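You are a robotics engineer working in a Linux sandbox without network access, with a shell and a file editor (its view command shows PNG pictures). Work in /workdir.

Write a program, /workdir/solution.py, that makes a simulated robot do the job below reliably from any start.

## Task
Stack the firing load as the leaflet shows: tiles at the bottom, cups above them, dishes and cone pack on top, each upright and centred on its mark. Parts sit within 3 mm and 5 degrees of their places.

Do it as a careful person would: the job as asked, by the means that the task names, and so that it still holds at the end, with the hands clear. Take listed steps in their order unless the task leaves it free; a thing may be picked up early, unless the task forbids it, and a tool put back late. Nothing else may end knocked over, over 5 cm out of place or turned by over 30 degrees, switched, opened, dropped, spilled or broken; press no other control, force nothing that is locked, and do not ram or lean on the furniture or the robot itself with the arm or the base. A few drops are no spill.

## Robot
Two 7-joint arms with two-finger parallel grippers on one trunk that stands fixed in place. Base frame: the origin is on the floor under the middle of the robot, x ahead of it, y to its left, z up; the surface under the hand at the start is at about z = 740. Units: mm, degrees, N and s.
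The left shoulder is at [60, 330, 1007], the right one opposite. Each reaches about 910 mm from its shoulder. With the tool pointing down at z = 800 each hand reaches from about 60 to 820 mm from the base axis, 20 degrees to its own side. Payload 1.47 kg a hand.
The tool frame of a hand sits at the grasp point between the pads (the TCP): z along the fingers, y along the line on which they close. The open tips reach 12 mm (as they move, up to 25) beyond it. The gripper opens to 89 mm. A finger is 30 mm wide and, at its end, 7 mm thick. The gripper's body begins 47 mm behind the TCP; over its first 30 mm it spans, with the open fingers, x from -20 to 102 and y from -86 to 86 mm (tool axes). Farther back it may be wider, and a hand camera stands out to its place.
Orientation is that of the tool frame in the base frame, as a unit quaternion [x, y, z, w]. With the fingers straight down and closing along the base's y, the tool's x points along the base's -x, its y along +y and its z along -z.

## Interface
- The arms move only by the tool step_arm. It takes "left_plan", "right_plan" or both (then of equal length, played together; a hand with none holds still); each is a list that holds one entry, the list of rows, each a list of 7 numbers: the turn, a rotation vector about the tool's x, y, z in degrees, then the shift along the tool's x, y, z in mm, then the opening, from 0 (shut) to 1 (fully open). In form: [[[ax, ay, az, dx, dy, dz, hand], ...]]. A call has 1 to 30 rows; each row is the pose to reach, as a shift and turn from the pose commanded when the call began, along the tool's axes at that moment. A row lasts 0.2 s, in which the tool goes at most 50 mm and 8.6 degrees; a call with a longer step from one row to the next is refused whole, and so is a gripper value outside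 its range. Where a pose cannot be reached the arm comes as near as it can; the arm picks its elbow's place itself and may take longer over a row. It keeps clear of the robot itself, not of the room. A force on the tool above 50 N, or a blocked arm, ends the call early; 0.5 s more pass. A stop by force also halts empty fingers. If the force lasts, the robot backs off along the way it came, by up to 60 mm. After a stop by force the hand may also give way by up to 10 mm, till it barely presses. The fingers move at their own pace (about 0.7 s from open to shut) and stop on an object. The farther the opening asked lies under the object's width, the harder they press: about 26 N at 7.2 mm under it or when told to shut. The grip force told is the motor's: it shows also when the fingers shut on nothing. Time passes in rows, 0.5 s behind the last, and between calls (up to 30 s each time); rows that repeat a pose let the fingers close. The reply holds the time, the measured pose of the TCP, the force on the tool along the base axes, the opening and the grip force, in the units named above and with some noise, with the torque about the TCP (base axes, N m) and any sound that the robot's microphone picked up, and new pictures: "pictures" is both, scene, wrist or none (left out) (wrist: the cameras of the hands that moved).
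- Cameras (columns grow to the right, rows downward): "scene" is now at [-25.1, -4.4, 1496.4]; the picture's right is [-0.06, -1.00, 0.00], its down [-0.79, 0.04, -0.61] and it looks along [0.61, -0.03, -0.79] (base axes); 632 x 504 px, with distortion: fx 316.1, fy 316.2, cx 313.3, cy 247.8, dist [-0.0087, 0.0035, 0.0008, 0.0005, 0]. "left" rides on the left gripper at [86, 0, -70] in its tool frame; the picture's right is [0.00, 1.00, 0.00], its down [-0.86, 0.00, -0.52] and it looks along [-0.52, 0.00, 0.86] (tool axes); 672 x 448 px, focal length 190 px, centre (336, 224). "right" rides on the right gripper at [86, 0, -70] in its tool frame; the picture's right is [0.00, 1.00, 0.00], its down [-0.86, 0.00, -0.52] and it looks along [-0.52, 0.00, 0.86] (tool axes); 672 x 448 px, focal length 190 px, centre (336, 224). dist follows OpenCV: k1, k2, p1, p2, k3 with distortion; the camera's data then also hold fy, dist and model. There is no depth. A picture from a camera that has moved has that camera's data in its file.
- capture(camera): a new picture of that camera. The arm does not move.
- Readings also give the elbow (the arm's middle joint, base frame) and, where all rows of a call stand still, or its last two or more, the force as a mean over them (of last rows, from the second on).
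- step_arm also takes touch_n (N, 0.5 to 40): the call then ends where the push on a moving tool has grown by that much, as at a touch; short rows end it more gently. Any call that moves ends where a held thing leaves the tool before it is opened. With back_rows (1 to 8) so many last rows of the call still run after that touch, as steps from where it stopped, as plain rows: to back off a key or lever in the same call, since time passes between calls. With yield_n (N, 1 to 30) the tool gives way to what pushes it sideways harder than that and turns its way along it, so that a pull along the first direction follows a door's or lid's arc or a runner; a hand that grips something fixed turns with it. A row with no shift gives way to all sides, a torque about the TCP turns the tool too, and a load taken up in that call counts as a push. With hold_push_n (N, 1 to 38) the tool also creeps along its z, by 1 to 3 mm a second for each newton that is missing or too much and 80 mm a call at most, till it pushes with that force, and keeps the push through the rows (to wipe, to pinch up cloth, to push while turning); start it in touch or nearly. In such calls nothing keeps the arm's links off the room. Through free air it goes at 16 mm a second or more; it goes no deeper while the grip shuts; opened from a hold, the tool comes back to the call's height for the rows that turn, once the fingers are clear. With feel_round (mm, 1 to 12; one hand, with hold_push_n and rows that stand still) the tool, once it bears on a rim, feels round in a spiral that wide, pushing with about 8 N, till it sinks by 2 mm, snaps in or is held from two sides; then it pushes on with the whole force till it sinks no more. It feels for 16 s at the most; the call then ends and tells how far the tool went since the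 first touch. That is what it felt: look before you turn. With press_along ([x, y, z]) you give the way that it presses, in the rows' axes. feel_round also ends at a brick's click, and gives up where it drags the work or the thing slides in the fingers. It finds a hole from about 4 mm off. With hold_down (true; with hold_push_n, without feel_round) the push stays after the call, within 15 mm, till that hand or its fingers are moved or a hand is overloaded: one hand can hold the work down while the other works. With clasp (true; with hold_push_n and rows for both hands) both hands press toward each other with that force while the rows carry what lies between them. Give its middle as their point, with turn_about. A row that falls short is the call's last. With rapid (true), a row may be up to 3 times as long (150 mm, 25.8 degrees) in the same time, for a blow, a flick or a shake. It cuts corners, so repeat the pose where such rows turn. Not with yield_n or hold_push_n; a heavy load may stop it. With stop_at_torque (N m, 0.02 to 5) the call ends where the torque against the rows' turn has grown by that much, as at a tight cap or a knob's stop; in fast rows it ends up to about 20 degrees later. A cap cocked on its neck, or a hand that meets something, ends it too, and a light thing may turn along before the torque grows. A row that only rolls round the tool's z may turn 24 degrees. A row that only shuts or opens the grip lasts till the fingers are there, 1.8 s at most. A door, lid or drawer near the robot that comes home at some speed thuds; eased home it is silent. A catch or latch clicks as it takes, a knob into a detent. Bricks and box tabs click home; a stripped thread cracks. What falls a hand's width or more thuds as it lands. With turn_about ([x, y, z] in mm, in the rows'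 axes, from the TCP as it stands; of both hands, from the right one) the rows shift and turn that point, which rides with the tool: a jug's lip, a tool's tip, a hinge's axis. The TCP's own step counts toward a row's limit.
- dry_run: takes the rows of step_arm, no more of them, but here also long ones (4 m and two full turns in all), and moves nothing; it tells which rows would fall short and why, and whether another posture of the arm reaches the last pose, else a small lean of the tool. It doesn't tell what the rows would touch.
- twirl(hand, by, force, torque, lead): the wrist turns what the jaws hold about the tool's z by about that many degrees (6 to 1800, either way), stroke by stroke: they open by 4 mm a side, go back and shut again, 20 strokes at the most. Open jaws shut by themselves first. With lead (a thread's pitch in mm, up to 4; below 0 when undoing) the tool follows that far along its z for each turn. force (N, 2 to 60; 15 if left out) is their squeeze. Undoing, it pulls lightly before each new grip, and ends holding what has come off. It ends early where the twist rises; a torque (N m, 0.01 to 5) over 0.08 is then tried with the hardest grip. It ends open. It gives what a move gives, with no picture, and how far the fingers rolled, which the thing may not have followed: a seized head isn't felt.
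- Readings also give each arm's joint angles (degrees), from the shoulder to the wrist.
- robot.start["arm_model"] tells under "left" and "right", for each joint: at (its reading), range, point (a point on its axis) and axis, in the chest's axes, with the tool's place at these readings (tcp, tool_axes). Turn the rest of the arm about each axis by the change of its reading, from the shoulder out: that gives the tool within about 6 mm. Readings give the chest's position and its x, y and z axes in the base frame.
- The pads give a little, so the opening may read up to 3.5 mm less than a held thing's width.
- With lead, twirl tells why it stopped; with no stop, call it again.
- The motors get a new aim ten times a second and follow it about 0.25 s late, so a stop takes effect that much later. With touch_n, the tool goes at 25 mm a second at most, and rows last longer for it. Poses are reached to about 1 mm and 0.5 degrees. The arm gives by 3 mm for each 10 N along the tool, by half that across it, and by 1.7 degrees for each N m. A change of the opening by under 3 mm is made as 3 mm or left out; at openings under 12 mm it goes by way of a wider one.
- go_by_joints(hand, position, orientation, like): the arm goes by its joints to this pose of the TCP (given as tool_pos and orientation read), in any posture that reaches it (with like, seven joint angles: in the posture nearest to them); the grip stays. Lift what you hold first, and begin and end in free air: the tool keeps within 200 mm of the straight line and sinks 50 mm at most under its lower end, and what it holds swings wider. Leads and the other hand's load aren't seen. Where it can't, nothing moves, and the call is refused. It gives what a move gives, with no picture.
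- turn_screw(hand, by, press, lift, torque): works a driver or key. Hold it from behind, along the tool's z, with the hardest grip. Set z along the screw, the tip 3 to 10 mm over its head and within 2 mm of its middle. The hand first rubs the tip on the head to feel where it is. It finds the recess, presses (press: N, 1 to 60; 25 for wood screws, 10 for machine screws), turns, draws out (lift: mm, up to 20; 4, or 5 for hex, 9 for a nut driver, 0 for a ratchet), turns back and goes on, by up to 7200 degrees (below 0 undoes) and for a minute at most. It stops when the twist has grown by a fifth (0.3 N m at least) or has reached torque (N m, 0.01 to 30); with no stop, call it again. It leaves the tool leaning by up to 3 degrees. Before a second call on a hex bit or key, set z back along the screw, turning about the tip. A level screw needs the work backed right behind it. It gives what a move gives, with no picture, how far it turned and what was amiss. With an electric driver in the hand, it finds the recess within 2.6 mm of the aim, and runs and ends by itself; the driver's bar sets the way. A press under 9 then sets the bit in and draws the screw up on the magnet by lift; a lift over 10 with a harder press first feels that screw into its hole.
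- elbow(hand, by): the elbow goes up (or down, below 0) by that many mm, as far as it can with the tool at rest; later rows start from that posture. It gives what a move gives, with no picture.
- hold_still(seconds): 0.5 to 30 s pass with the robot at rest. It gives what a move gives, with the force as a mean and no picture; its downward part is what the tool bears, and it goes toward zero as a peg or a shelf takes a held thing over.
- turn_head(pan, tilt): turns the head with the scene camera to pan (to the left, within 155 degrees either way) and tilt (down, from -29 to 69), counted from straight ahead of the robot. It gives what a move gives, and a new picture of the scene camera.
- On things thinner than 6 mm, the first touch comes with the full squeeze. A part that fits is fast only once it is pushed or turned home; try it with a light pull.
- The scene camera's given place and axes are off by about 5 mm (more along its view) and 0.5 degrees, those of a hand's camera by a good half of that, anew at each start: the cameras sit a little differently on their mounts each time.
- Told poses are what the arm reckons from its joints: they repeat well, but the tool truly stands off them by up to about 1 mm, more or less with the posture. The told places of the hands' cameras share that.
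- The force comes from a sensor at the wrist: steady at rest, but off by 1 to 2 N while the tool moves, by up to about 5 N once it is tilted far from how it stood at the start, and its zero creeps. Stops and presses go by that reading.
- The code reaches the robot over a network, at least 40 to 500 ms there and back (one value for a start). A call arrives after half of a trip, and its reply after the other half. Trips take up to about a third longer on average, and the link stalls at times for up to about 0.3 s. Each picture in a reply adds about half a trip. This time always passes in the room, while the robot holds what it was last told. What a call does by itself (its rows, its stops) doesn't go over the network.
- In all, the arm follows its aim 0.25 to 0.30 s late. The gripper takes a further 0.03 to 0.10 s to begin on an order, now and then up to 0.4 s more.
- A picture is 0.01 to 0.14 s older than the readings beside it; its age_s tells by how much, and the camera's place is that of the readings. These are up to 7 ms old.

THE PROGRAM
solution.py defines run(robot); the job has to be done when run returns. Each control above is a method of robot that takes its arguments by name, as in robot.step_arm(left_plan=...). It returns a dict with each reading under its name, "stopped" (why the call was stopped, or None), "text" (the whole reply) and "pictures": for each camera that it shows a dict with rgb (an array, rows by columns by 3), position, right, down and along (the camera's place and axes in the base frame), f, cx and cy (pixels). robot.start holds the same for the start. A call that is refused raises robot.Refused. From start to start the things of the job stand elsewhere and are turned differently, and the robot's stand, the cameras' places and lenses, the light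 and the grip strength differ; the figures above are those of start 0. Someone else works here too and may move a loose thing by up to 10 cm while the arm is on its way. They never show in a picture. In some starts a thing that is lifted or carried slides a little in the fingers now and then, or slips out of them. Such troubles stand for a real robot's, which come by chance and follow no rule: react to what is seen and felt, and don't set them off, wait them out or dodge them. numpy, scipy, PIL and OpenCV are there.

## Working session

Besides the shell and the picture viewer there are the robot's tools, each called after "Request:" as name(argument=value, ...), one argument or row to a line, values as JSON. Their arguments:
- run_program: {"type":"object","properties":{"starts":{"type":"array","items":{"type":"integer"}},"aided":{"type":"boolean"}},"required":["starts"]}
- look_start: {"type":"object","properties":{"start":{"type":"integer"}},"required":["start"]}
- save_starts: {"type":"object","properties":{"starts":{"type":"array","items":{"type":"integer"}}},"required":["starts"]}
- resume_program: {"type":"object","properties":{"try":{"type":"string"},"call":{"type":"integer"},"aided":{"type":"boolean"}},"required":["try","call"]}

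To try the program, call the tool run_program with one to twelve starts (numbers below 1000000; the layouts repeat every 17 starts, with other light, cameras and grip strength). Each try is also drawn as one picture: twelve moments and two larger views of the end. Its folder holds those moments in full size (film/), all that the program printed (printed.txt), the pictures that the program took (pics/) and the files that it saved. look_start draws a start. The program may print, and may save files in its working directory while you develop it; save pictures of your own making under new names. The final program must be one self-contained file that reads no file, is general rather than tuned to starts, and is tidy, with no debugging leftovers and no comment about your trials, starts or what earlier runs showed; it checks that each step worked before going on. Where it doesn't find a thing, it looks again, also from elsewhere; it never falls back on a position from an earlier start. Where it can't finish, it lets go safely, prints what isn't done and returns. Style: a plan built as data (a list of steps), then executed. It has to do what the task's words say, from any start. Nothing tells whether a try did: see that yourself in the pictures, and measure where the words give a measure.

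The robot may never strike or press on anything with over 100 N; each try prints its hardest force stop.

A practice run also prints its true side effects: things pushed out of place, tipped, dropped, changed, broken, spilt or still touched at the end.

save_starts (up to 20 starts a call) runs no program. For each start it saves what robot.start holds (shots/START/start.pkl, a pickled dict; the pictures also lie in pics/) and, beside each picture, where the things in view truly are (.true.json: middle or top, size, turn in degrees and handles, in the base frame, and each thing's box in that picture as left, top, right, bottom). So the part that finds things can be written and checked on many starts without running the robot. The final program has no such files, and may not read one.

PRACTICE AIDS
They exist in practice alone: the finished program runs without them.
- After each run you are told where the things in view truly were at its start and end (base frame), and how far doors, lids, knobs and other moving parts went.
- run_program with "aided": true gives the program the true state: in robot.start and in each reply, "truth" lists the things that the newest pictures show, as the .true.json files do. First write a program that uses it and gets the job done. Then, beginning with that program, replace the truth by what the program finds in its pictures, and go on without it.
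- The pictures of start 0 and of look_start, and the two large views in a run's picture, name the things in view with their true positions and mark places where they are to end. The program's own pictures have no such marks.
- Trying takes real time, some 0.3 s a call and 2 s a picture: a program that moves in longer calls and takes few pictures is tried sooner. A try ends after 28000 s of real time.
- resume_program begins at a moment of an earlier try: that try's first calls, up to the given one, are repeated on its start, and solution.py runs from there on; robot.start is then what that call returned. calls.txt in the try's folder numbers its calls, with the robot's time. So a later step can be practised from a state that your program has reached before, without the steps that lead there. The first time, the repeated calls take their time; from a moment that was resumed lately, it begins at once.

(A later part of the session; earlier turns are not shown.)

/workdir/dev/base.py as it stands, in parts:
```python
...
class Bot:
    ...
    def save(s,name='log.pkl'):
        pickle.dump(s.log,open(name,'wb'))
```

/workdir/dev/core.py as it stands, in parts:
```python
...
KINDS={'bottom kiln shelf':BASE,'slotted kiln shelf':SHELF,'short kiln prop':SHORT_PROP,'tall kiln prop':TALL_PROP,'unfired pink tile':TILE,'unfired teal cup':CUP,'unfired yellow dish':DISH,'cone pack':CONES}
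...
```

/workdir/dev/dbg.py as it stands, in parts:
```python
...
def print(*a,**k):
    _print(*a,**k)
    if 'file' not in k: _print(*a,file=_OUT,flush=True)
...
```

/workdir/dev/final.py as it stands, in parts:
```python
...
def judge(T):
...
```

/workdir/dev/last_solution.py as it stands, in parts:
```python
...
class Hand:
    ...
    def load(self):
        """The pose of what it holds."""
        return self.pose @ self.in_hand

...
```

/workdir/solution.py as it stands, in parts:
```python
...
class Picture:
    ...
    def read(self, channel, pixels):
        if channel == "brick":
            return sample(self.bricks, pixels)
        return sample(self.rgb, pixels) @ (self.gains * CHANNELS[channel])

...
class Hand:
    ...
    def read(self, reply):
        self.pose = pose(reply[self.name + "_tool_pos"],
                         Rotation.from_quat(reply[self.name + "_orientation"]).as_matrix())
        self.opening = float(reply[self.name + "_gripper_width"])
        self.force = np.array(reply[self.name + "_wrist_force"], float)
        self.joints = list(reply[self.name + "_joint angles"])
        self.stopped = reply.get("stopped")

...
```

Request:
resume_program(
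  try="034_start409",
  call=383,
  aided=true,
)

```text
start 409: the program ran to its end; ended at 901 s after 25 calls; force stops 0; side effects: none; picture: runs/039_start409/film.png
truly, at the start (base frame, mm): bottom kiln shelf middle [588.0, -4.0, 750.0], turned 165.0 degrees; unfired pink tile middle [368.0, -199.0, 744.0], turned 21.0 degrees; unfired pink tile middle [399.0, -321.0, 744.0], turned -132.0 degrees; short kiln prop middle [411.0, -122.0, 761.0], turned 126.0 degrees; short kiln prop middle [361.0, 252.0, 761.0], turned -103.0 degrees; short kiln prop middle [437.0, 130.0, 761.0], turned -65.0 degrees; slotted kiln shelf middle [614.0, 247.0, 745.0], turned -90.0 degrees; unfired teal cup middle [470.0, -159.0, 762.0], turned -100.0 degrees; unfired teal cup middle [477.0, -273.0, 762.0], turned -91.0 degrees; tall kiln prop middle [496.0, 297.0, 776.0], turned -167.0 degrees; tall kiln prop middle [359.0, 361.0, 776.0], turned -82.0 degrees; tall kiln prop middle [389.0, 102.0, 776.0], turned -169.0 degrees; slotted kiln shelf middle [604.0, -254.0, 745.0], turned -83.0 degrees; unfired yellow dish middle [443.0, -462.0, 750.0], turned 45.0 degrees; unfired yellow dish middle [628.0, -465.0, 750.0], turned -158.0 degrees; cone pack middle [358.0, -69.0, 758.0], turned 78.0 degrees
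truly, at the end (base frame, mm): bottom kiln shelf middle [588.0, -4.0, 750.0], turned 165.0 degrees; unfired pink tile middle [645.0, -20.0, 758.0], turned -15.0 degrees; unfired pink tile middle [531.0, 11.0, 758.0], turned -105.0 degrees; short kiln prop middle [649.0, -76.0, 775.0], turned 96.0 degrees; short kiln prop middle [499.0, -36.0, 775.0], turned -103.0 degrees; slotted kiln shelf middle [589.0, -4.0, 785.0], turned 165.0 degrees; unfired teal cup middle [532.0, 12.0, 812.0], turned -104.0 degrees; unfired teal cup middle [645.0, -20.0, 812.0], turned -93.0 degrees; tall kiln prop middle [602.0, 49.0, 826.0], turned -167.0 degrees; tall kiln prop middle [499.0, -37.0, 826.0], turned -82.0 degrees; tall kiln prop middle [650.0, -76.0, 826.0], turned -169.0 degrees; slotted kiln shelf middle [588.0, -4.0, 851.0], turned 165.0 degrees; unfired yellow dish middle [645.0, -20.0, 866.0], turned 45.0 degrees; unfired yellow dish middle [531.0, 11.0, 866.0], turned -157.0 degrees; cone pack middle [574.0, -55.0, 874.0], turned 165.0 degrees; corner button middle [529.0, 522.0, 749.0], turned -90.0 degrees
skip left 75.0
skip right -80.0
17 things seen
```

Request:
resume_program(
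  try="034_start411",
  call=379,
  aided=true,
)

```text
start 411: the program ran to its end; ended at 760 s after 21 calls; force stops 0; side effects: none; picture: runs/040_start411/film.png
truly, at the start (base frame, mm): bottom kiln shelf middle [640.0, -93.0, 750.0], turned -91.0 degrees; unfired pink tile middle [483.0, -241.0, 744.0], turned 88.0 degrees; unfired pink tile middle [448.0, -311.0, 744.0], turned -96.0 degrees; short kiln prop middle [459.0, -100.0, 761.0], turned 117.0 degrees; short kiln prop middle [522.0, 213.0, 761.0], turned 75.0 degrees; short kiln prop middle [542.0, 136.0, 761.0], turned 125.0 degrees; slotted kiln shelf middle [712.0, 210.0, 745.0], turned -76.0 degrees; unfired teal cup middle [520.0, -154.0, 762.0], turned -80.0 degrees; unfired teal cup middle [569.0, -298.0, 762.0], turned -110.0 degrees; tall kiln prop middle [513.0, 321.0, 776.0], turned 166.0 degrees; tall kiln prop middle [474.0, 136.0, 776.0], turned -24.0 degrees; tall kiln prop middle [510.0, -37.0, 776.0], turned -25.0 degrees; slotted kiln shelf middle [702.0, -314.0, 745.0], turned -99.0 degrees; unfired yellow dish middle [492.0, -422.0, 750.0], turned -85.0 degrees; unfired yellow dish middle [576.0, -392.0, 750.0], turned -90.0 degrees; cone pack middle [527.0, 77.0, 758.0], turned 8.0 degrees
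truly, at the end (base frame, mm): bottom kiln shelf middle [640.0, -93.0, 750.0], turned -91.0 degrees; unfired pink tile middle [642.0, -33.0, 758.0], turned 88.0 degrees; unfired pink tile middle [638.0, -152.0, 758.0], turned -91.0 degrees; short kiln prop middle [586.0, -91.0, 775.0], turned 59.0 degrees; short kiln prop middle [692.0, -172.0, 775.0], turned 169.0 degrees; slotted kiln shelf middle [641.0, -93.0, 851.0], turned -91.0 degrees; unfired teal cup middle [642.0, -33.0, 812.0], turned -81.0 degrees; unfired teal cup middle [639.0, -152.0, 812.0], turned -112.0 degrees; tall kiln prop middle [586.0, -92.0, 826.0], turned 165.0 degrees; tall kiln prop middle [692.0, -172.0, 826.0], turned -26.0 degrees; tall kiln prop middle [697.0, -16.0, 826.0], turned -27.0 degrees; slotted kiln shelf middle [640.0, -93.0, 785.0], turned -91.0 degrees; unfired yellow dish middle [642.0, -34.0, 866.0], turned -87.0 degrees; unfired yellow dish middle [639.0, -152.0, 866.0], turned -76.0 degrees; cone pack middle [693.0, -94.0, 874.0], turned -91.0 degrees; corner button middle [629.0, 472.0, 749.0], turned -90.0 degrees
skip left 50.0
skip left 75.0
skip right -80.0
18 things seen
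```

```bash
cd /workdir; cp solution.py dev/inspect_solution.py; cp dev/last_solution.py solution.py; cat > dev/judge_seen.py <<'EOF'
import sys,pickle; sys.path.insert(0,'/workdir/dev')
from final import *
for f in sorted(glob.glob('runs/*/seen.pkl')):
    T=[t for t in pickle.load(open(f,'rb')) if t['name'] in KINDS]
    J=judge(T); w=max(J,key=lambda j:max(j[2:4]))
    print(f.split('/')[1],len(J),'parts; worst',w[0].name,np.round(w[2:4],1),'yaw',max(j[4] for j in J),'tilt',max(t['tilt'] for t in T))
EOF
python3 dev/judge_seen.py
```

```text
035_start410 15 parts; worst tall prop [1.6 0.9] yaw 0.0 tilt 0
036_start406 15 parts; worst tall prop [1.3 1.3] yaw 1.0 tilt 0
037_start407 15 parts; worst cone pack [0.2 1.5] yaw 0.0 tilt 0
038_start408 15 parts; worst dish [2.2 0.9] yaw 0.0 tilt 0
039_start409 15 parts; worst tall prop [0.8 1.3] yaw 0.0 tilt 0
040_start411 15 parts; worst tall prop [1.6 1.6] yaw 1.0 tilt 0
```

Request:
run_program(
  starts=[412,413,414,415,416],
)

```text
start 412: the program ran to its end; ended at 751 s after 361 calls; force stops 0; side effects: none; picture: runs/041_start412/film.png
truly, at the start (base frame, mm): bottom kiln shelf middle [632.0, 173.0, 750.0], turned -77.0 degrees; unfired pink tile middle [448.0, -11.0, 744.0], turned -96.0 degrees; unfired pink tile middle [376.0, -160.0, 744.0], turned 170.0 degrees; short kiln prop middle [486.0, 260.0, 761.0], turned -102.0 degrees; short kiln prop middle [424.0, 275.0, 761.0], turned 96.0 degrees; short kiln prop middle [558.0, 436.0, 761.0], turned -21.0 degrees; slotted kiln shelf middle [680.0, 436.0, 745.0], turned 90.0 degrees; unfired teal cup middle [520.0, 12.0, 762.0], turned 18.0 degrees; unfired teal cup middle [459.0, -128.0, 762.0], turned 33.0 degrees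; tall kiln prop middle [386.0, 324.0, 776.0], turned 89.0 degrees; tall kiln prop middle [473.0, 203.0, 776.0], turned -125.0 degrees; tall kiln prop middle [500.0, 359.0, 776.0], turned -78.0 degrees; slotted kiln shelf middle [686.0, -182.0, 745.0], turned -11.0 degrees; unfired yellow dish middle [407.0, -261.0, 750.0], turned 154.0 degrees; unfired yellow dish middle [512.0, -235.0, 750.0], turned -180.0 degrees; cone pack middle [451.0, 115.0, 758.0], turned 19.0 degrees
truly, at the end (base frame, mm): bottom kiln shelf middle [632.0, 173.0, 750.0], turned -77.0 degrees; short kiln prop middle [579.0, 161.0, 775.0], turned 45.0 degrees; slotted kiln shelf middle [632.0, 173.0, 785.0], turned -77.0 degrees; tall kiln prop middle [667.0, 261.0, 826.0], turned 88.0 degrees; tall kiln prop middle [703.0, 110.0, 826.0], turned -126.0 degrees; tall kiln prop middle [580.0, 160.0, 826.0], turned -79.0 degrees; slotted kiln shelf middle [633.0, 173.0, 851.0], turned -77.0 degrees; unfired yellow dish middle [620.0, 231.0, 866.0], turned 152.0 degrees; unfired yellow dish middle [647.0, 116.0, 866.0], turned -152.0 degrees; cone pack middle [684.0, 186.0, 874.0], turned -76.0 degrees; grooved post middle [481.0, -590.0, 804.0], turned -90.0 degrees; grooved post middle [543.0, -590.0, 804.0], turned 0.0 degrees; grooved post middle [605.0, -590.0, 804.0], turned -90.0 degrees; square rim middle [609.0, -455.0, 746.0], turned -87.0 degrees; peg stand middle [574.0, -590.0, 757.0], turned -90.0 degrees; grooved post middle [667.0, -590.0, 804.0], turned 180.0 degrees
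The firing load is stacked.

start 413: the program ran to its end; ended at 1010 s after 444 calls; force stops 0; side effects: none; picture: runs/041_start413/film.png
truly, at the start (base frame, mm): bottom kiln shelf middle [511.0, -67.0, 750.0], turned -167.0 degrees; unfired pink tile middle [353.0, -228.0, 744.0], turned 36.0 degrees; unfired pink tile middle [501.0, -358.0, 744.0], turned 23.0 degrees; short kiln prop middle [335.0, -85.0, 761.0], turned -120.0 degrees; short kiln prop middle [468.0, 60.0, 761.0], turned -130.0 degrees; short kiln prop middle [346.0, 51.0, 761.0], turned 167.0 degrees; slotted kiln shelf middle [696.0, 269.0, 745.0], turned 0.0 degrees; unfired teal cup middle [447.0, -217.0, 762.0], turned -64.0 degrees; unfired teal cup middle [385.0, -306.0, 762.0], turned 104.0 degrees; tall kiln prop middle [503.0, 166.0, 776.0], turned 51.0 degrees; tall kiln prop middle [615.0, 66.0, 776.0], turned -131.0 degrees; tall kiln prop middle [550.0, 255.0, 776.0], turned -159.0 degrees; slotted kiln shelf middle [625.0, -311.0, 745.0], turned -90.0 degrees; unfired yellow dish middle [423.0, -474.0, 750.0], turned 30.0 degrees; unfired yellow dish middle [523.0, -513.0, 750.0], turned -44.0 degrees; cone pack middle [325.0, -141.0, 758.0], turned 177.0 degrees
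truly, at the end (base frame, mm): bottom kiln shelf middle [511.0, -67.0, 750.0], turned -167.0 degrees; unfired pink tile middle [568.0, -54.0, 758.0], turned 13.0 degrees; short kiln prop middle [599.0, -103.0, 775.0], turned -122.0 degrees; short kiln prop middle [446.0, -137.0, 775.0], turned -133.0 degrees; slotted kiln shelf middle [510.0, -67.0, 851.0], turned -167.0 degrees; unfired teal cup middle [569.0, -55.0, 812.0], turned -52.0 degrees; unfired teal cup middle [453.0, -80.0, 812.0], turned 101.0 degrees; tall kiln prop middle [499.0, -14.0, 826.0], turned 48.0 degrees; tall kiln prop middle [598.0, -103.0, 826.0], turned -147.0 degrees; tall kiln prop middle [447.0, -137.0, 826.0], turned -147.0 degrees; slotted kiln shelf middle [511.0, -67.0, 785.0], turned -168.0 degrees; unfired yellow dish middle [453.0, -80.0, 866.0], turned 28.0 degrees; unfired yellow dish middle [568.0, -55.0, 866.0], turned -46.0 degrees; cone pack middle [522.0, -120.0, 874.0], turned -168.0 degrees; corner button middle [529.0, 472.0, 749.0], turned -90.0 degrees; corner button middle [589.0, 472.0, 749.0], turned -90.0 degrees
At the top shelf on the tall props: the slotted shelf has shifted in the fingers or left them.
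The firing load is stacked.

start 414: the program ran to its end; ended at 808 s after 396 calls; force stops 0; side effects: none; picture: runs/041_start414/film.png
truly, at the start (base frame, mm): bottom kiln shelf middle [596.0, 23.0, 750.0], turned -8.0 degrees; unfired pink tile middle [384.0, -135.0, 744.0], turned -83.0 degrees; unfired pink tile middle [353.0, -215.0, 744.0], turned 176.0 degrees; short kiln prop middle [441.0, 274.0, 761.0], turned 142.0 degrees; short kiln prop middle [392.0, 232.0, 761.0], turned -15.0 degrees; short kiln prop middle [342.0, 254.0, 761.0], turned -38.0 degrees; slotted kiln shelf middle [606.0, 258.0, 745.0], turned -91.0 degrees; unfired teal cup middle [622.0, -123.0, 762.0], turned 82.0 degrees; unfired teal cup middle [457.0, -128.0, 762.0], turned -120.0 degrees; tall kiln prop middle [412.0, 71.0, 776.0], turned 150.0 degrees; tall kiln prop middle [439.0, 151.0, 776.0], turned 75.0 degrees; tall kiln prop middle [448.0, 399.0, 776.0], turned -158.0 degrees; slotted kiln shelf middle [649.0, -308.0, 745.0], turned -177.0 degrees; unfired yellow dish middle [430.0, -260.0, 750.0], turned 112.0 degrees; unfired yellow dish middle [396.0, -393.0, 750.0], turned -25.0 degrees; cone pack middle [427.0, -22.0, 758.0], turned 94.0 degrees
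truly, at the end (base frame, mm): bottom kiln shelf middle [596.0, 23.0, 750.0], turned -8.0 degrees; unfired pink tile middle [538.0, 31.0, 758.0], turned -98.0 degrees; short kiln prop middle [526.0, 86.0, 775.0], turned 164.0 degrees; short kiln prop middle [589.0, -31.0, 775.0], turned -22.0 degrees; slotted kiln shelf middle [597.0, 22.0, 785.0], turned -8.0 degrees; unfired teal cup middle [655.0, 14.0, 812.0], turned 59.0 degrees; unfired teal cup middle [538.0, 31.0, 812.0], turned -132.0 degrees; tall kiln prop middle [589.0, -32.0, 826.0], turned 157.0 degrees; tall kiln prop middle [681.0, 64.0, 826.0], turned 82.0 degrees; tall kiln prop middle [527.0, 86.0, 826.0], turned -150.0 degrees; slotted kiln shelf middle [596.0, 22.0, 851.0], turned -8.0 degrees; unfired yellow dish middle [654.0, 14.0, 866.0], turned 118.0 degrees; unfired yellow dish middle [538.0, 30.0, 866.0], turned -34.0 degrees; cone pack middle [604.0, 75.0, 874.0], turned -8.0 degrees; grooved post middle [431.0, -690.0, 804.0], turned -90.0 degrees; corner button middle [529.0, 572.0, 749.0], turned -90.0 degrees
At the first cup on the middle shelf: the cup is not where it was.
The firing load is stacked.

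start 415: the program ran to its end; ended at 669 s after 354 calls; force stops 0; side effects: none; picture: runs/041_start415/film.png
truly, at the start (base frame, mm): bottom kiln shelf middle [622.0, 31.0, 750.0], turned 83.0 degrees; unfired pink tile middle [461.0, -174.0, 744.0], turned 96.0 degrees; unfired pink tile middle [415.0, -253.0, 744.0], turned 22.0 degrees; short kiln prop middle [474.0, 110.0, 761.0], turned -88.0 degrees; short kiln prop middle [433.0, 10.0, 761.0], turned -117.0 degrees; short kiln prop middle [492.0, 4.0, 761.0], turned -161.0 degrees; slotted kiln shelf middle [648.0, 261.0, 745.0], turned 169.0 degrees; unfired teal cup middle [530.0, -150.0, 762.0], turned -89.0 degrees; unfired teal cup middle [523.0, -290.0, 762.0], turned -90.0 degrees; tall kiln prop middle [423.0, -50.0, 776.0], turned 64.0 degrees; tall kiln prop middle [484.0, 187.0, 776.0], turned -107.0 degrees; tall kiln prop middle [424.0, 91.0, 776.0], turned -20.0 degrees; slotted kiln shelf middle [664.0, -221.0, 745.0], turned -84.0 degrees; unfired yellow dish middle [542.0, -475.0, 750.0], turned 85.0 degrees; unfired yellow dish middle [512.0, -368.0, 750.0], turned -134.0 degrees; cone pack middle [402.0, -112.0, 758.0], turned -5.0 degrees
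truly, at the end (base frame, mm): bottom kiln shelf middle [622.0, 31.0, 750.0], turned 83.0 degrees; unfired pink tile middle [615.0, -27.0, 758.0], turned 83.0 degrees; short kiln prop middle [578.0, 114.0, 775.0], turned -3.0 degrees; short kiln prop middle [560.0, -40.0, 775.0], turned -153.0 degrees; slotted kiln shelf middle [623.0, 31.0, 785.0], turned 83.0 degrees; unfired teal cup middle [616.0, -28.0, 812.0], turned -81.0 degrees; unfired teal cup middle [630.0, 90.0, 812.0], turned -37.0 degrees; tall kiln prop middle [560.0, -39.0, 826.0], turned 58.0 degrees; tall kiln prop middle [578.0, 115.0, 826.0], turned -114.0 degrees; tall kiln prop middle [675.0, 25.0, 826.0], turned -15.0 degrees; slotted kiln shelf middle [622.0, 32.0, 851.0], turned 83.0 degrees; unfired yellow dish middle [630.0, 91.0, 866.0], turned 153.0 degrees; unfired yellow dish middle [616.0, -27.0, 866.0], turned -126.0 degrees; cone pack middle [569.0, 38.0, 874.0], turned 83.0 degrees; corner button middle [579.0, 522.0, 749.0], turned -90.0 degrees; corner button middle [639.0, 522.0, 749.0], turned -90.0 degrees
The firing load is stacked.

start 416: the program ran to its end; ended at 795 s after 346 calls; force stops 0; side effects: none; picture: runs/041_start416/film.png
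truly, at the start (base frame, mm): bottom kiln shelf middle [580.0, -2.0, 750.0], turned -91.0 degrees; unfired pink tile middle [352.0, -164.0, 744.0], turned -8.0 degrees; unfired pink tile middle [354.0, -277.0, 744.0], turned 12.0 degrees; short kiln prop middle [374.0, -96.0, 761.0], turned -26.0 degrees; short kiln prop middle [414.0, 276.0, 761.0], turned -8.0 degrees; short kiln prop middle [505.0, 139.0, 761.0], turned 11.0 degrees; slotted kiln shelf middle [557.0, 292.0, 745.0], turned 53.0 degrees; unfired teal cup middle [467.0, -171.0, 762.0], turned -142.0 degrees; unfired teal cup middle [481.0, -276.0, 762.0], turned -126.0 degrees; tall kiln prop middle [393.0, 136.0, 776.0], turned -108.0 degrees; tall kiln prop middle [540.0, -202.0, 776.0], turned -46.0 degrees; tall kiln prop middle [371.0, 46.0, 776.0], turned 68.0 degrees; slotted kiln shelf middle [664.0, -365.0, 745.0], turned 100.0 degrees; unfired yellow dish middle [440.0, -458.0, 750.0], turned -145.0 degrees; unfired yellow dish middle [530.0, -387.0, 750.0], turned -78.0 degrees; cone pack middle [432.0, 78.0, 758.0], turned 93.0 degrees
truly, at the end (base frame, mm): bottom kiln shelf middle [580.0, -2.0, 750.0], turned -91.0 degrees; unfired pink tile middle [579.0, -61.0, 758.0], turned -1.0 degrees; unfired pink tile middle [581.0, 56.0, 758.0], turned -1.0 degrees; short kiln prop middle [526.0, -1.0, 775.0], turned -54.0 degrees; short kiln prop middle [633.0, -80.0, 775.0], turned 70.0 degrees; slotted kiln shelf middle [580.0, -2.0, 785.0], turned -91.0 degrees; unfired teal cup middle [579.0, -61.0, 812.0], turned -126.0 degrees; tall kiln prop middle [635.0, 76.0, 826.0], turned -94.0 degrees; tall kiln prop middle [633.0, -81.0, 826.0], turned -47.0 degrees; tall kiln prop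 middle [526.0, -1.0, 826.0], turned 67.0 degrees; slotted kiln shelf middle [580.0, -2.0, 851.0], turned -91.0 degrees; unfired yellow dish middle [579.0, -61.0, 866.0], turned -116.0 degrees; unfired yellow dish middle [581.0, 57.0, 866.0], turned -79.0 degrees; cone pack middle [632.0, -3.0, 874.0], turned -90.0 degrees; corner button middle [529.0, 522.0, 749.0], turned -90.0 degrees; corner button middle [589.0, 522.0, 749.0], turned -90.0 degrees
The firing load is stacked.
```

```bash
cd /workdir; cmp solution.py dev/last_solution.py && echo "solution.py is the final program"; for r in runs/041*; do cmp -s $r/solution.py solution.py && s=same || s=DIFFERENT; echo $r $s $(tail -1 $r/calls.txt | cut -c1-80); done; for r in runs/033* runs/034* runs/041*; do echo "== $r"; cat $r/printed.txt; done
```

```text
solution.py is the final program
runs/041_start412 same 361 750.9 s step_arm
runs/041_start413 same 444 1010.1 s step_arm
runs/041_start414 same 396 808.1 s step_arm
runs/041_start415 same 354 669.1 s step_arm
runs/041_start416 same 346 794.8 s step_arm
== runs/033_start400
At the middle shelf on the short props: the right hand stopped on its way: stopped in row 7 (right hand): the held thing left the tool; the commanded pose is now the measured one.
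The firing load is stacked.
== runs/033_start401
The firing load is stacked.
== runs/033_start402
The firing load is stacked.
== runs/033_start403
At the second short prop on its peg: the short prop has shifted in the fingers or left them.
The firing load is stacked.
== runs/033_start404
At the first cup on the middle shelf: the cup is not where it was.
The firing load is stacked.
== runs/033_start405
At the first tile on the bottom shelf: the tile is not between the fingers.
The firing load is stacked.
== runs/034_start406
At the first short prop on its peg: the short prop is not where it was.
The firing load is stacked.
== runs/034_start407
At the first short prop on its peg: the short prop is not where it was.
The firing load is stacked.
== runs/034_start408
At the second tile on the bottom shelf: the right hand stopped on its way: stopped in row 16 (right hand): the held thing left the tool; the commanded pose is now the measured one.
The firing load is stacked.
== runs/034_start409
At the second tile on the bottom shelf: the right hand stopped on its way: stopped in row 8 (right hand): the held thing left the tool; the commanded pose is now the measured one.
The firing load is stacked.
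== runs/034_start410
The firing load is stacked.
== runs/034_start411
At the second tile on the bottom shelf: the right hand stopped on its way: stopped in row 7 (right hand): the held thing left the tool; the commanded pose is now the measured one.
The firing load is stacked.
== runs/041_start412
The firing load is stacked.
== runs/041_start413
At the top shelf on the tall props: the slotted shelf has shifted in the fingers or left them.
The firing load is stacked.
== runs/041_start414
At the first cup on the middle shelf: the cup is not where it was.
The firing load is stacked.
== runs/041_start415
The firing load is stacked.
== runs/041_start416
The firing load is stacked.
```

View /workdir/runs/041_start413/film.png

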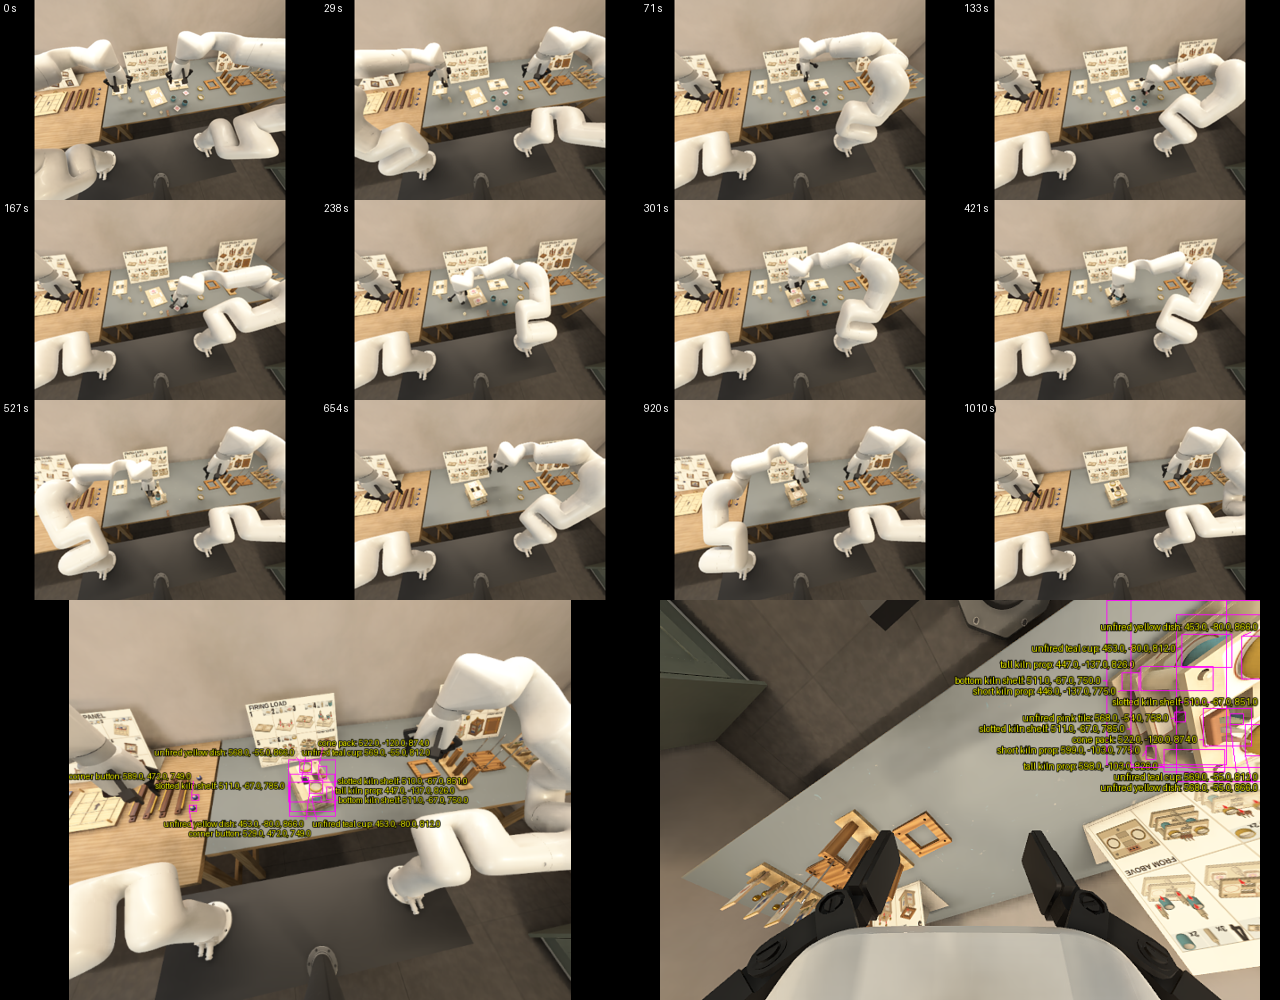

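```bash
cd /workdir; python3 - <<'EOF'
import glob,json
from PIL import Image, ImageDraw
r='runs/041_start413'
fs=[]
for f in sorted(glob.glob(r+'/pics/*.png')):
    j=json.load(open(f[:-4]+'.json')); t=j.get('time_s',j.get('time'))
    fs.append((t,f))
print(list(j.keys())); print(len(fs)); print([(t,f.split('/')[-1]) for t,f in fs if t and 500<t<920])
EOF
awk '$2>505 && $2<640' runs/041_start413/calls.txt | tr '\n' ';'; cp dev/inspect_solution.py solution.py
```

```text
['position', 'right', 'down', 'along', 'f', 'cx', 'cy', 'age_s']
152
[]
239 508.1 s step_arm;240 508.4 s capture;241 510.2 s step_arm;242 510.6 s capture;243 512.2 s step_arm;244 515.7 s step_arm;245 516.0 s capture;246 519.1 s step_arm;247 519.5 s capture;248 521.0 s step_arm;249 524.0 s step_arm;250 525.4 s step_arm;251 527.6 s step_arm;252 528.0 s capture;253 534.2 s step_arm;254 539.9 s step_arm;255 540.2 s capture;256 545.9 s step_arm;257 546.4 s capture;258 552.0 s step_arm;259 558.7 s step_arm;260 559.1 s capture;261 566.7 s step_arm;262 569.6 s step_arm;263 569.9 s capture;264 571.3 s step_arm;265 573.8 s step_arm;266 574.1 s capture;267 575.9 s step_arm;268 576.2 s capture;269 577.9 s step_arm;270 584.9 s step_arm;271 587.8 s step_arm;272 588.1 s capture;273 589.7 s step_arm;274 590.0 s capture;275 591.6 s step_arm;276 593.1 s step_arm;277 595.2 s step_arm;278 601.3 s step_arm;279 601.7 s capture;280 606.2 s step_arm;281 606.6 s capture;282 612.4 s step_arm;283 612.7 s capture;284 618.1 s step_arm;285 618.4 s capture;286 625.6 s step_arm;287 627.5 s step_arm;288 627.8 s capture;289 634.3 s step_arm;290 634.6 s capture;
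```

Request:
resume_program(
  try="041_start412",
  call=361,
  aided=true,
)

```text
start 412: the program ran to its end; ended at 784 s after 21 calls; force stops 0; side effects: none; picture: runs/042_start412/film.png
truly, at the start (base frame, mm): bottom kiln shelf middle [632.0, 173.0, 750.0], turned -77.0 degrees; unfired pink tile middle [448.0, -11.0, 744.0], turned -96.0 degrees; unfired pink tile middle [376.0, -160.0, 744.0], turned 170.0 degrees; short kiln prop middle [486.0, 260.0, 761.0], turned -102.0 degrees; short kiln prop middle [424.0, 275.0, 761.0], turned 96.0 degrees; short kiln prop middle [558.0, 436.0, 761.0], turned -21.0 degrees; slotted kiln shelf middle [680.0, 436.0, 745.0], turned 90.0 degrees; unfired teal cup middle [520.0, 12.0, 762.0], turned 18.0 degrees; unfired teal cup middle [459.0, -128.0, 762.0], turned 33.0 degrees; tall kiln prop middle [386.0, 324.0, 776.0], turned 89.0 degrees; tall kiln prop middle [473.0, 203.0, 776.0], turned -125.0 degrees; tall kiln prop middle [500.0, 359.0, 776.0], turned -78.0 degrees; slotted kiln shelf middle [686.0, -182.0, 745.0], turned -11.0 degrees; unfired yellow dish middle [407.0, -261.0, 750.0], turned 154.0 degrees; unfired yellow dish middle [512.0, -235.0, 750.0], turned -180.0 degrees; cone pack middle [451.0, 115.0, 758.0], turned 19.0 degrees
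truly, at the end (base frame, mm): bottom kiln shelf middle [632.0, 173.0, 750.0], turned -77.0 degrees; unfired pink tile middle [645.0, 116.0, 758.0], turned -166.0 degrees; short kiln prop middle [579.0, 161.0, 775.0], turned 45.0 degrees; short kiln prop middle [703.0, 110.0, 775.0], turned -52.0 degrees; slotted kiln shelf middle [632.0, 173.0, 785.0], turned -77.0 degrees; unfired teal cup middle [618.0, 231.0, 812.0], turned 16.0 degrees; unfired teal cup middle [647.0, 116.0, 812.0], turned 32.0 degrees; tall kiln prop middle [667.0, 261.0, 826.0], turned 88.0 degrees; tall kiln prop middle [703.0, 110.0, 826.0], turned -126.0 degrees; tall kiln prop middle [580.0, 160.0, 826.0], turned -79.0 degrees; slotted kiln shelf middle [633.0, 173.0, 851.0], turned -77.0 degrees; unfired yellow dish middle [620.0, 231.0, 866.0], turned 152.0 degrees; unfired yellow dish middle [647.0, 116.0, 866.0], turned -152.0 degrees; cone pack middle [684.0, 186.0, 874.0], turned -76.0 degrees; grooved post middle [481.0, -590.0, 804.0], turned -90.0 degrees; grooved post middle [543.0, -590.0, 804.0], turned 0.0 degrees
skip right -25.0
skip right -55.0
skip right -80.0
16 things seen
```

Request:
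resume_program(
  try="041_start413",
  call=444,
  aided=true,
)

```text
start 413: the program ran to its end; ended at 1060 s after 25 calls; force stops 0; side effects: none; picture: runs/043_start413/film.png
truly, at the start (base frame, mm): bottom kiln shelf middle [511.0, -67.0, 750.0], turned -167.0 degrees; unfired pink tile middle [353.0, -228.0, 744.0], turned 36.0 degrees; unfired pink tile middle [501.0, -358.0, 744.0], turned 23.0 degrees; short kiln prop middle [335.0, -85.0, 761.0], turned -120.0 degrees; short kiln prop middle [468.0, 60.0, 761.0], turned -130.0 degrees; short kiln prop middle [346.0, 51.0, 761.0], turned 167.0 degrees; slotted kiln shelf middle [696.0, 269.0, 745.0], turned 0.0 degrees; unfired teal cup middle [447.0, -217.0, 762.0], turned -64.0 degrees; unfired teal cup middle [385.0, -306.0, 762.0], turned 104.0 degrees; tall kiln prop middle [503.0, 166.0, 776.0], turned 51.0 degrees; tall kiln prop middle [615.0, 66.0, 776.0], turned -131.0 degrees; tall kiln prop middle [550.0, 255.0, 776.0], turned -159.0 degrees; slotted kiln shelf middle [625.0, -311.0, 745.0], turned -90.0 degrees; unfired yellow dish middle [423.0, -474.0, 750.0], turned 30.0 degrees; unfired yellow dish middle [523.0, -513.0, 750.0], turned -44.0 degrees; cone pack middle [325.0, -141.0, 758.0], turned 177.0 degrees
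truly, at the end (base frame, mm): bottom kiln shelf middle [511.0, -67.0, 750.0], turned -167.0 degrees; unfired pink tile middle [453.0, -81.0, 758.0], turned 103.0 degrees; unfired pink tile middle [568.0, -54.0, 758.0], turned 13.0 degrees; short kiln prop middle [599.0, -103.0, 775.0], turned -122.0 degrees; short kiln prop middle [446.0, -137.0, 775.0], turned -133.0 degrees; slotted kiln shelf middle [510.0, -67.0, 851.0], turned -167.0 degrees; unfired teal cup middle [569.0, -55.0, 812.0], turned -52.0 degrees; unfired teal cup middle [453.0, -80.0, 812.0], turned 101.0 degrees; tall kiln prop middle [499.0, -14.0, 826.0], turned 48.0 degrees; tall kiln prop middle [598.0, -103.0, 826.0], turned -147.0 degrees; tall kiln prop middle [447.0, -137.0, 826.0], turned -147.0 degrees; slotted kiln shelf middle [511.0, -67.0, 785.0], turned -168.0 degrees; unfired yellow dish middle [453.0, -80.0, 866.0], turned 28.0 degrees; unfired yellow dish middle [568.0, -55.0, 866.0], turned -46.0 degrees; cone pack middle [522.0, -120.0, 874.0], turned -168.0 degrees; corner button middle [529.0, 472.0, 749.0], turned -90.0 degrees
skip left 75.0
skip right -80.0
17 things seen
```

Request:
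resume_program(
  try="041_start414",
  call=396,
  aided=true,
)

```text
start 414: the program ran to its end; ended at 844 s after 21 calls; force stops 0; side effects: none; picture: runs/044_start414/film.png
truly, at the start (base frame, mm): bottom kiln shelf middle [596.0, 23.0, 750.0], turned -8.0 degrees; unfired pink tile middle [384.0, -135.0, 744.0], turned -83.0 degrees; unfired pink tile middle [353.0, -215.0, 744.0], turned 176.0 degrees; short kiln prop middle [441.0, 274.0, 761.0], turned 142.0 degrees; short kiln prop middle [392.0, 232.0, 761.0], turned -15.0 degrees; short kiln prop middle [342.0, 254.0, 761.0], turned -38.0 degrees; slotted kiln shelf middle [606.0, 258.0, 745.0], turned -91.0 degrees; unfired teal cup middle [622.0, -123.0, 762.0], turned 82.0 degrees; unfired teal cup middle [457.0, -128.0, 762.0], turned -120.0 degrees; tall kiln prop middle [412.0, 71.0, 776.0], turned 150.0 degrees; tall kiln prop middle [439.0, 151.0, 776.0], turned 75.0 degrees; tall kiln prop middle [448.0, 399.0, 776.0], turned -158.0 degrees; slotted kiln shelf middle [649.0, -308.0, 745.0], turned -177.0 degrees; unfired yellow dish middle [430.0, -260.0, 750.0], turned 112.0 degrees; unfired yellow dish middle [396.0, -393.0, 750.0], turned -25.0 degrees; cone pack middle [427.0, -22.0, 758.0], turned 94.0 degrees
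truly, at the end (base frame, mm): bottom kiln shelf middle [596.0, 23.0, 750.0], turned -8.0 degrees; unfired pink tile middle [538.0, 31.0, 758.0], turned -98.0 degrees; unfired pink tile middle [655.0, 15.0, 758.0], turned 172.0 degrees; short kiln prop middle [526.0, 86.0, 775.0], turned 164.0 degrees; short kiln prop middle [589.0, -31.0, 775.0], turned -22.0 degrees; slotted kiln shelf middle [597.0, 22.0, 785.0], turned -8.0 degrees; unfired teal cup middle [655.0, 14.0, 812.0], turned 59.0 degrees; unfired teal cup middle [538.0, 31.0, 812.0], turned -132.0 degrees; tall kiln prop middle [589.0, -32.0, 826.0], turned 157.0 degrees; tall kiln prop middle [527.0, 86.0, 826.0], turned -150.0 degrees; slotted kiln shelf middle [596.0, 22.0, 851.0], turned -8.0 degrees; unfired yellow dish middle [654.0, 14.0, 866.0], turned 118.0 degrees; unfired yellow dish middle [538.0, 30.0, 866.0], turned -34.0 degrees; cone pack middle [604.0, 75.0, 874.0], turned -8.0 degrees; grooved post middle [431.0, -690.0, 804.0], turned -90.0 degrees; corner button middle [529.0, 572.0, 749.0], turned -90.0 degrees
skip left 75.0
skip right -55.0
skip right -80.0
17 things seen
```

Request:
resume_program(
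  try="041_start415",
  call=354,
  aided=true,
)

```text
start 415: the program ran to its end; ended at 703 s after 21 calls; force stops 0; side effects: none; picture: runs/045_start415/film.png
truly, at the start (base frame, mm): bottom kiln shelf middle [622.0, 31.0, 750.0], turned 83.0 degrees; unfired pink tile middle [461.0, -174.0, 744.0], turned 96.0 degrees; unfired pink tile middle [415.0, -253.0, 744.0], turned 22.0 degrees; short kiln prop middle [474.0, 110.0, 761.0], turned -88.0 degrees; short kiln prop middle [433.0, 10.0, 761.0], turned -117.0 degrees; short kiln prop middle [492.0, 4.0, 761.0], turned -161.0 degrees; slotted kiln shelf middle [648.0, 261.0, 745.0], turned 169.0 degrees; unfired teal cup middle [530.0, -150.0, 762.0], turned -89.0 degrees; unfired teal cup middle [523.0, -290.0, 762.0], turned -90.0 degrees; tall kiln prop middle [423.0, -50.0, 776.0], turned 64.0 degrees; tall kiln prop middle [484.0, 187.0, 776.0], turned -107.0 degrees; tall kiln prop middle [424.0, 91.0, 776.0], turned -20.0 degrees; slotted kiln shelf middle [664.0, -221.0, 745.0], turned -84.0 degrees; unfired yellow dish middle [542.0, -475.0, 750.0], turned 85.0 degrees; unfired yellow dish middle [512.0, -368.0, 750.0], turned -134.0 degrees; cone pack middle [402.0, -112.0, 758.0], turned -5.0 degrees
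truly, at the end (base frame, mm): bottom kiln shelf middle [622.0, 31.0, 750.0], turned 83.0 degrees; unfired pink tile middle [615.0, -27.0, 758.0], turned 83.0 degrees; short kiln prop middle [578.0, 114.0, 775.0], turned -3.0 degrees; short kiln prop middle [560.0, -40.0, 775.0], turned -153.0 degrees; slotted kiln shelf middle [623.0, 31.0, 785.0], turned 83.0 degrees; unfired teal cup middle [616.0, -28.0, 812.0], turned -81.0 degrees; unfired teal cup middle [630.0, 90.0, 812.0], turned -37.0 degrees; tall kiln prop middle [560.0, -39.0, 826.0], turned 58.0 degrees; tall kiln prop middle [578.0, 115.0, 826.0], turned -114.0 degrees; tall kiln prop middle [675.0, 25.0, 826.0], turned -15.0 degrees; slotted kiln shelf middle [622.0, 32.0, 851.0], turned 83.0 degrees; unfired yellow dish middle [630.0, 91.0, 866.0], turned 153.0 degrees; unfired yellow dish middle [616.0, -27.0, 866.0], turned -126.0 degrees; cone pack middle [569.0, 38.0, 874.0], turned 83.0 degrees; corner button middle [579.0, 522.0, 749.0], turned -90.0 degrees; corner button middle [639.0, 522.0, 749.0], turned -90.0 degrees
skip left 75.0
skip right -55.0
skip right -80.0
17 things seen
```

Request:
resume_program(
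  try="041_start416",
  call=346,
  aided=true,
)

```text
start 416: the program ran to its end; ended at 843 s after 25 calls; force stops 0; side effects: none; picture: runs/046_start416/film.png
truly, at the start (base frame, mm): bottom kiln shelf middle [580.0, -2.0, 750.0], turned -91.0 degrees; unfired pink tile middle [352.0, -164.0, 744.0], turned -8.0 degrees; unfired pink tile middle [354.0, -277.0, 744.0], turned 12.0 degrees; short kiln prop middle [374.0, -96.0, 761.0], turned -26.0 degrees; short kiln prop middle [414.0, 276.0, 761.0], turned -8.0 degrees; short kiln prop middle [505.0, 139.0, 761.0], turned 11.0 degrees; slotted kiln shelf middle [557.0, 292.0, 745.0], turned 53.0 degrees; unfired teal cup middle [467.0, -171.0, 762.0], turned -142.0 degrees; unfired teal cup middle [481.0, -276.0, 762.0], turned -126.0 degrees; tall kiln prop middle [393.0, 136.0, 776.0], turned -108.0 degrees; tall kiln prop middle [540.0, -202.0, 776.0], turned -46.0 degrees; tall kiln prop middle [371.0, 46.0, 776.0], turned 68.0 degrees; slotted kiln shelf middle [664.0, -365.0, 745.0], turned 100.0 degrees; unfired yellow dish middle [440.0, -458.0, 750.0], turned -145.0 degrees; unfired yellow dish middle [530.0, -387.0, 750.0], turned -78.0 degrees; cone pack middle [432.0, 78.0, 758.0], turned 93.0 degrees
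truly, at the end (base frame, mm): bottom kiln shelf middle [580.0, -2.0, 750.0], turned -91.0 degrees; unfired pink tile middle [579.0, -61.0, 758.0], turned -1.0 degrees; unfired pink tile middle [581.0, 56.0, 758.0], turned -1.0 degrees; short kiln prop middle [526.0, -1.0, 775.0], turned -54.0 degrees; short kiln prop middle [633.0, -80.0, 775.0], turned 70.0 degrees; slotted kiln shelf middle [580.0, -2.0, 785.0], turned -91.0 degrees; unfired teal cup middle [581.0, 58.0, 812.0], turned -141.0 degrees; unfired teal cup middle [579.0, -61.0, 812.0], turned -126.0 degrees; tall kiln prop middle [635.0, 76.0, 826.0], turned -94.0 degrees; tall kiln prop middle [633.0, -81.0, 826.0], turned -47.0 degrees; tall kiln prop middle [526.0, -1.0, 826.0], turned 67.0 degrees; slotted kiln shelf middle [580.0, -2.0, 851.0], turned -91.0 degrees; unfired yellow dish middle [579.0, -61.0, 866.0], turned -116.0 degrees; unfired yellow dish middle [581.0, 57.0, 866.0], turned -79.0 degrees; cone pack middle [632.0, -3.0, 874.0], turned -90.0 degrees; corner button middle [529.0, 522.0, 749.0], turned -90.0 degrees
skip left 75.0
skip right -80.0
16 things seen
```

```bash
cd /workdir; cp dev/last_solution.py solution.py; cmp solution.py runs/041_start416/solution.py && echo "restored"; python3 dev/judge_seen.py
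```

```text
restored
035_start410 15 parts; worst tall prop [1.6 0.9] yaw 0.0 tilt 0
036_start406 15 parts; worst tall prop [1.3 1.3] yaw 1.0 tilt 0
037_start407 15 parts; worst cone pack [0.2 1.5] yaw 0.0 tilt 0
038_start408 15 parts; worst dish [2.2 0.9] yaw 0.0 tilt 0
039_start409 15 parts; worst tall prop [0.8 1.3] yaw 0.0 tilt 0
040_start411 15 parts; worst tall prop [1.6 1.6] yaw 1.0 tilt 0
042_start412 15 parts; worst cup [1.8 1.8] yaw 1.0 tilt 0
043_start413 15 parts; worst cone pack [1.6 1.4] yaw 1.0 tilt 0
044_start414 15 parts; worst tall prop [1.6 1. ] yaw 0.0 tilt 0
045_start415 15 parts; worst tall prop [0.8 1.7] yaw 1.0 tilt 0
046_start416 15 parts; worst tall prop [1. 1.] yaw 1.0 tilt 0
```

```bash
cd /workdir; python3 - <<'EOF'
import glob,json
from PIL import Image, ImageDraw
r='runs/041_start413'
calls=[l.split() for l in open(r+'/calls.txt') if l.split() and l.split()[0].isdigit()]
caps=[c for c in calls if c[3]=='capture']
fs=[f for f in sorted(glob.glob(r+'/pics/*.png'))]
print(len(caps),len(fs),[f.split('/')[-1] for f in fs[:5]])
fs=fs[-len(caps):]
pick=[(c,f) for c,f in zip(caps,fs) if int(c[0]) in (268,272,274,279)]
W=Image.new('RGB',(1344,896))
for i,(c,f) in enumerate(pick):
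    m=Image.open(f).convert('RGB'); ImageDraw.Draw(m).text((5,5),' '.join(c),fill=(255,0,0)); W.paste(m,((i%2)*672,(i//2)*448))
W.save('/tmp/slip413.png')
EOF
python3 -c "import ast;ast.parse(open('solution.py').read());print('parses')"; grep -n "^import\|^from" solution.py; echo "--- suspicious words:"; grep -n -i -E "open\(|pickle|truth|imwrite|debug|trial|TODO|start [0-9]|earlier run" solution.py; echo "--- prints:"; grep -n "print(" solution.py
```

```text
149 152 ['000_left.png', '000_right.png', '000_scene.png', '005_left.png', '008_left.png']
parses
7:from collections import Counter
8:from dataclasses import dataclass, replace
9:from functools import cached_property, lru_cache, partial
10:from itertools import islice, product, takewhile
12:import cv2
13:import numpy as np
14:from scipy.ndimage import gaussian_filter1d, maximum_filter1d
15:from scipy.spatial.transform import Rotation
--- suspicious words:
1775:    def reopen(self, steps):
1880:            self.reopen([step for step in self.done if PLAN.index(step) >= last])
1924:        self.reopen(gone + off)
2141:            self.reopen([step])
--- prints:
1013:def footprint(corners):
1223:        bare = footprint(apply(shelf.pose, shelf.kind.solids[0].corners(-5.0))) > 0
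1225:            bare &= footprint(apply(shelf.pose, area((-27, 27), (-41, 41), 0.0))) == 0
1227:                bare &= footprint(apply(shelf.pose, ring(9.0, 0.0) + (*peg, 0.0))) == 0
1229:            bare &= footprint(apply(thing.pose, thing.kind.solids[0].corners(7.0))) == 0
1356:        self.field |= (closed & footprint(area(*WORK_AREA, 0.0))) > 0
1388:                    heights[(footprint(corners) > 0) & (heights < top)] = top
1742:                print(f"At {step.words}: {trouble}.")
1751:                print(f"While withdrawing: {trouble}.")
1778:            print(f"To be done again: {step.words}.")
2204:    print("Not done: " + "; ".join(step.words for step in left) + "." if left else "The firing load is stacked.")
```

View /tmp/slip413.png

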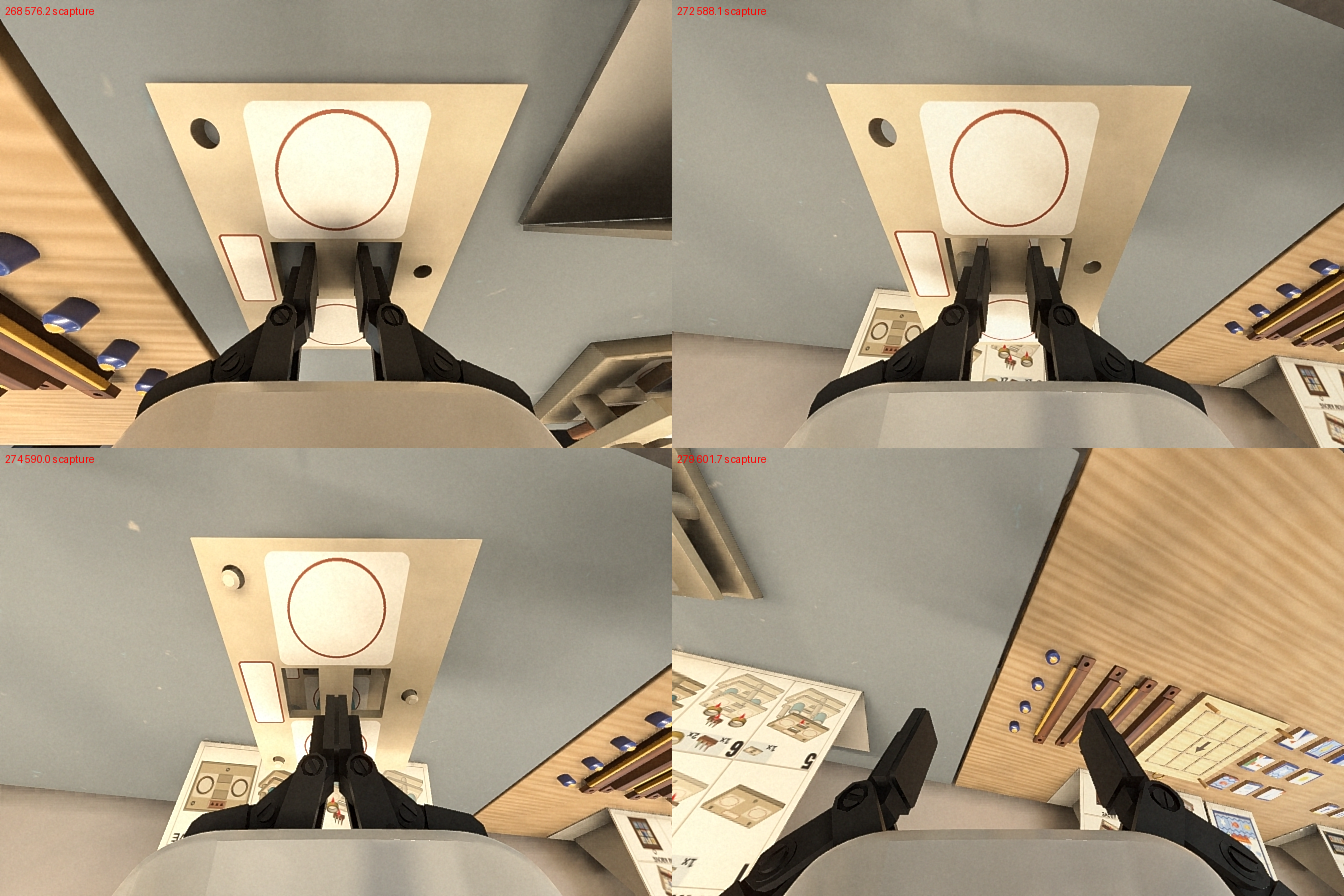

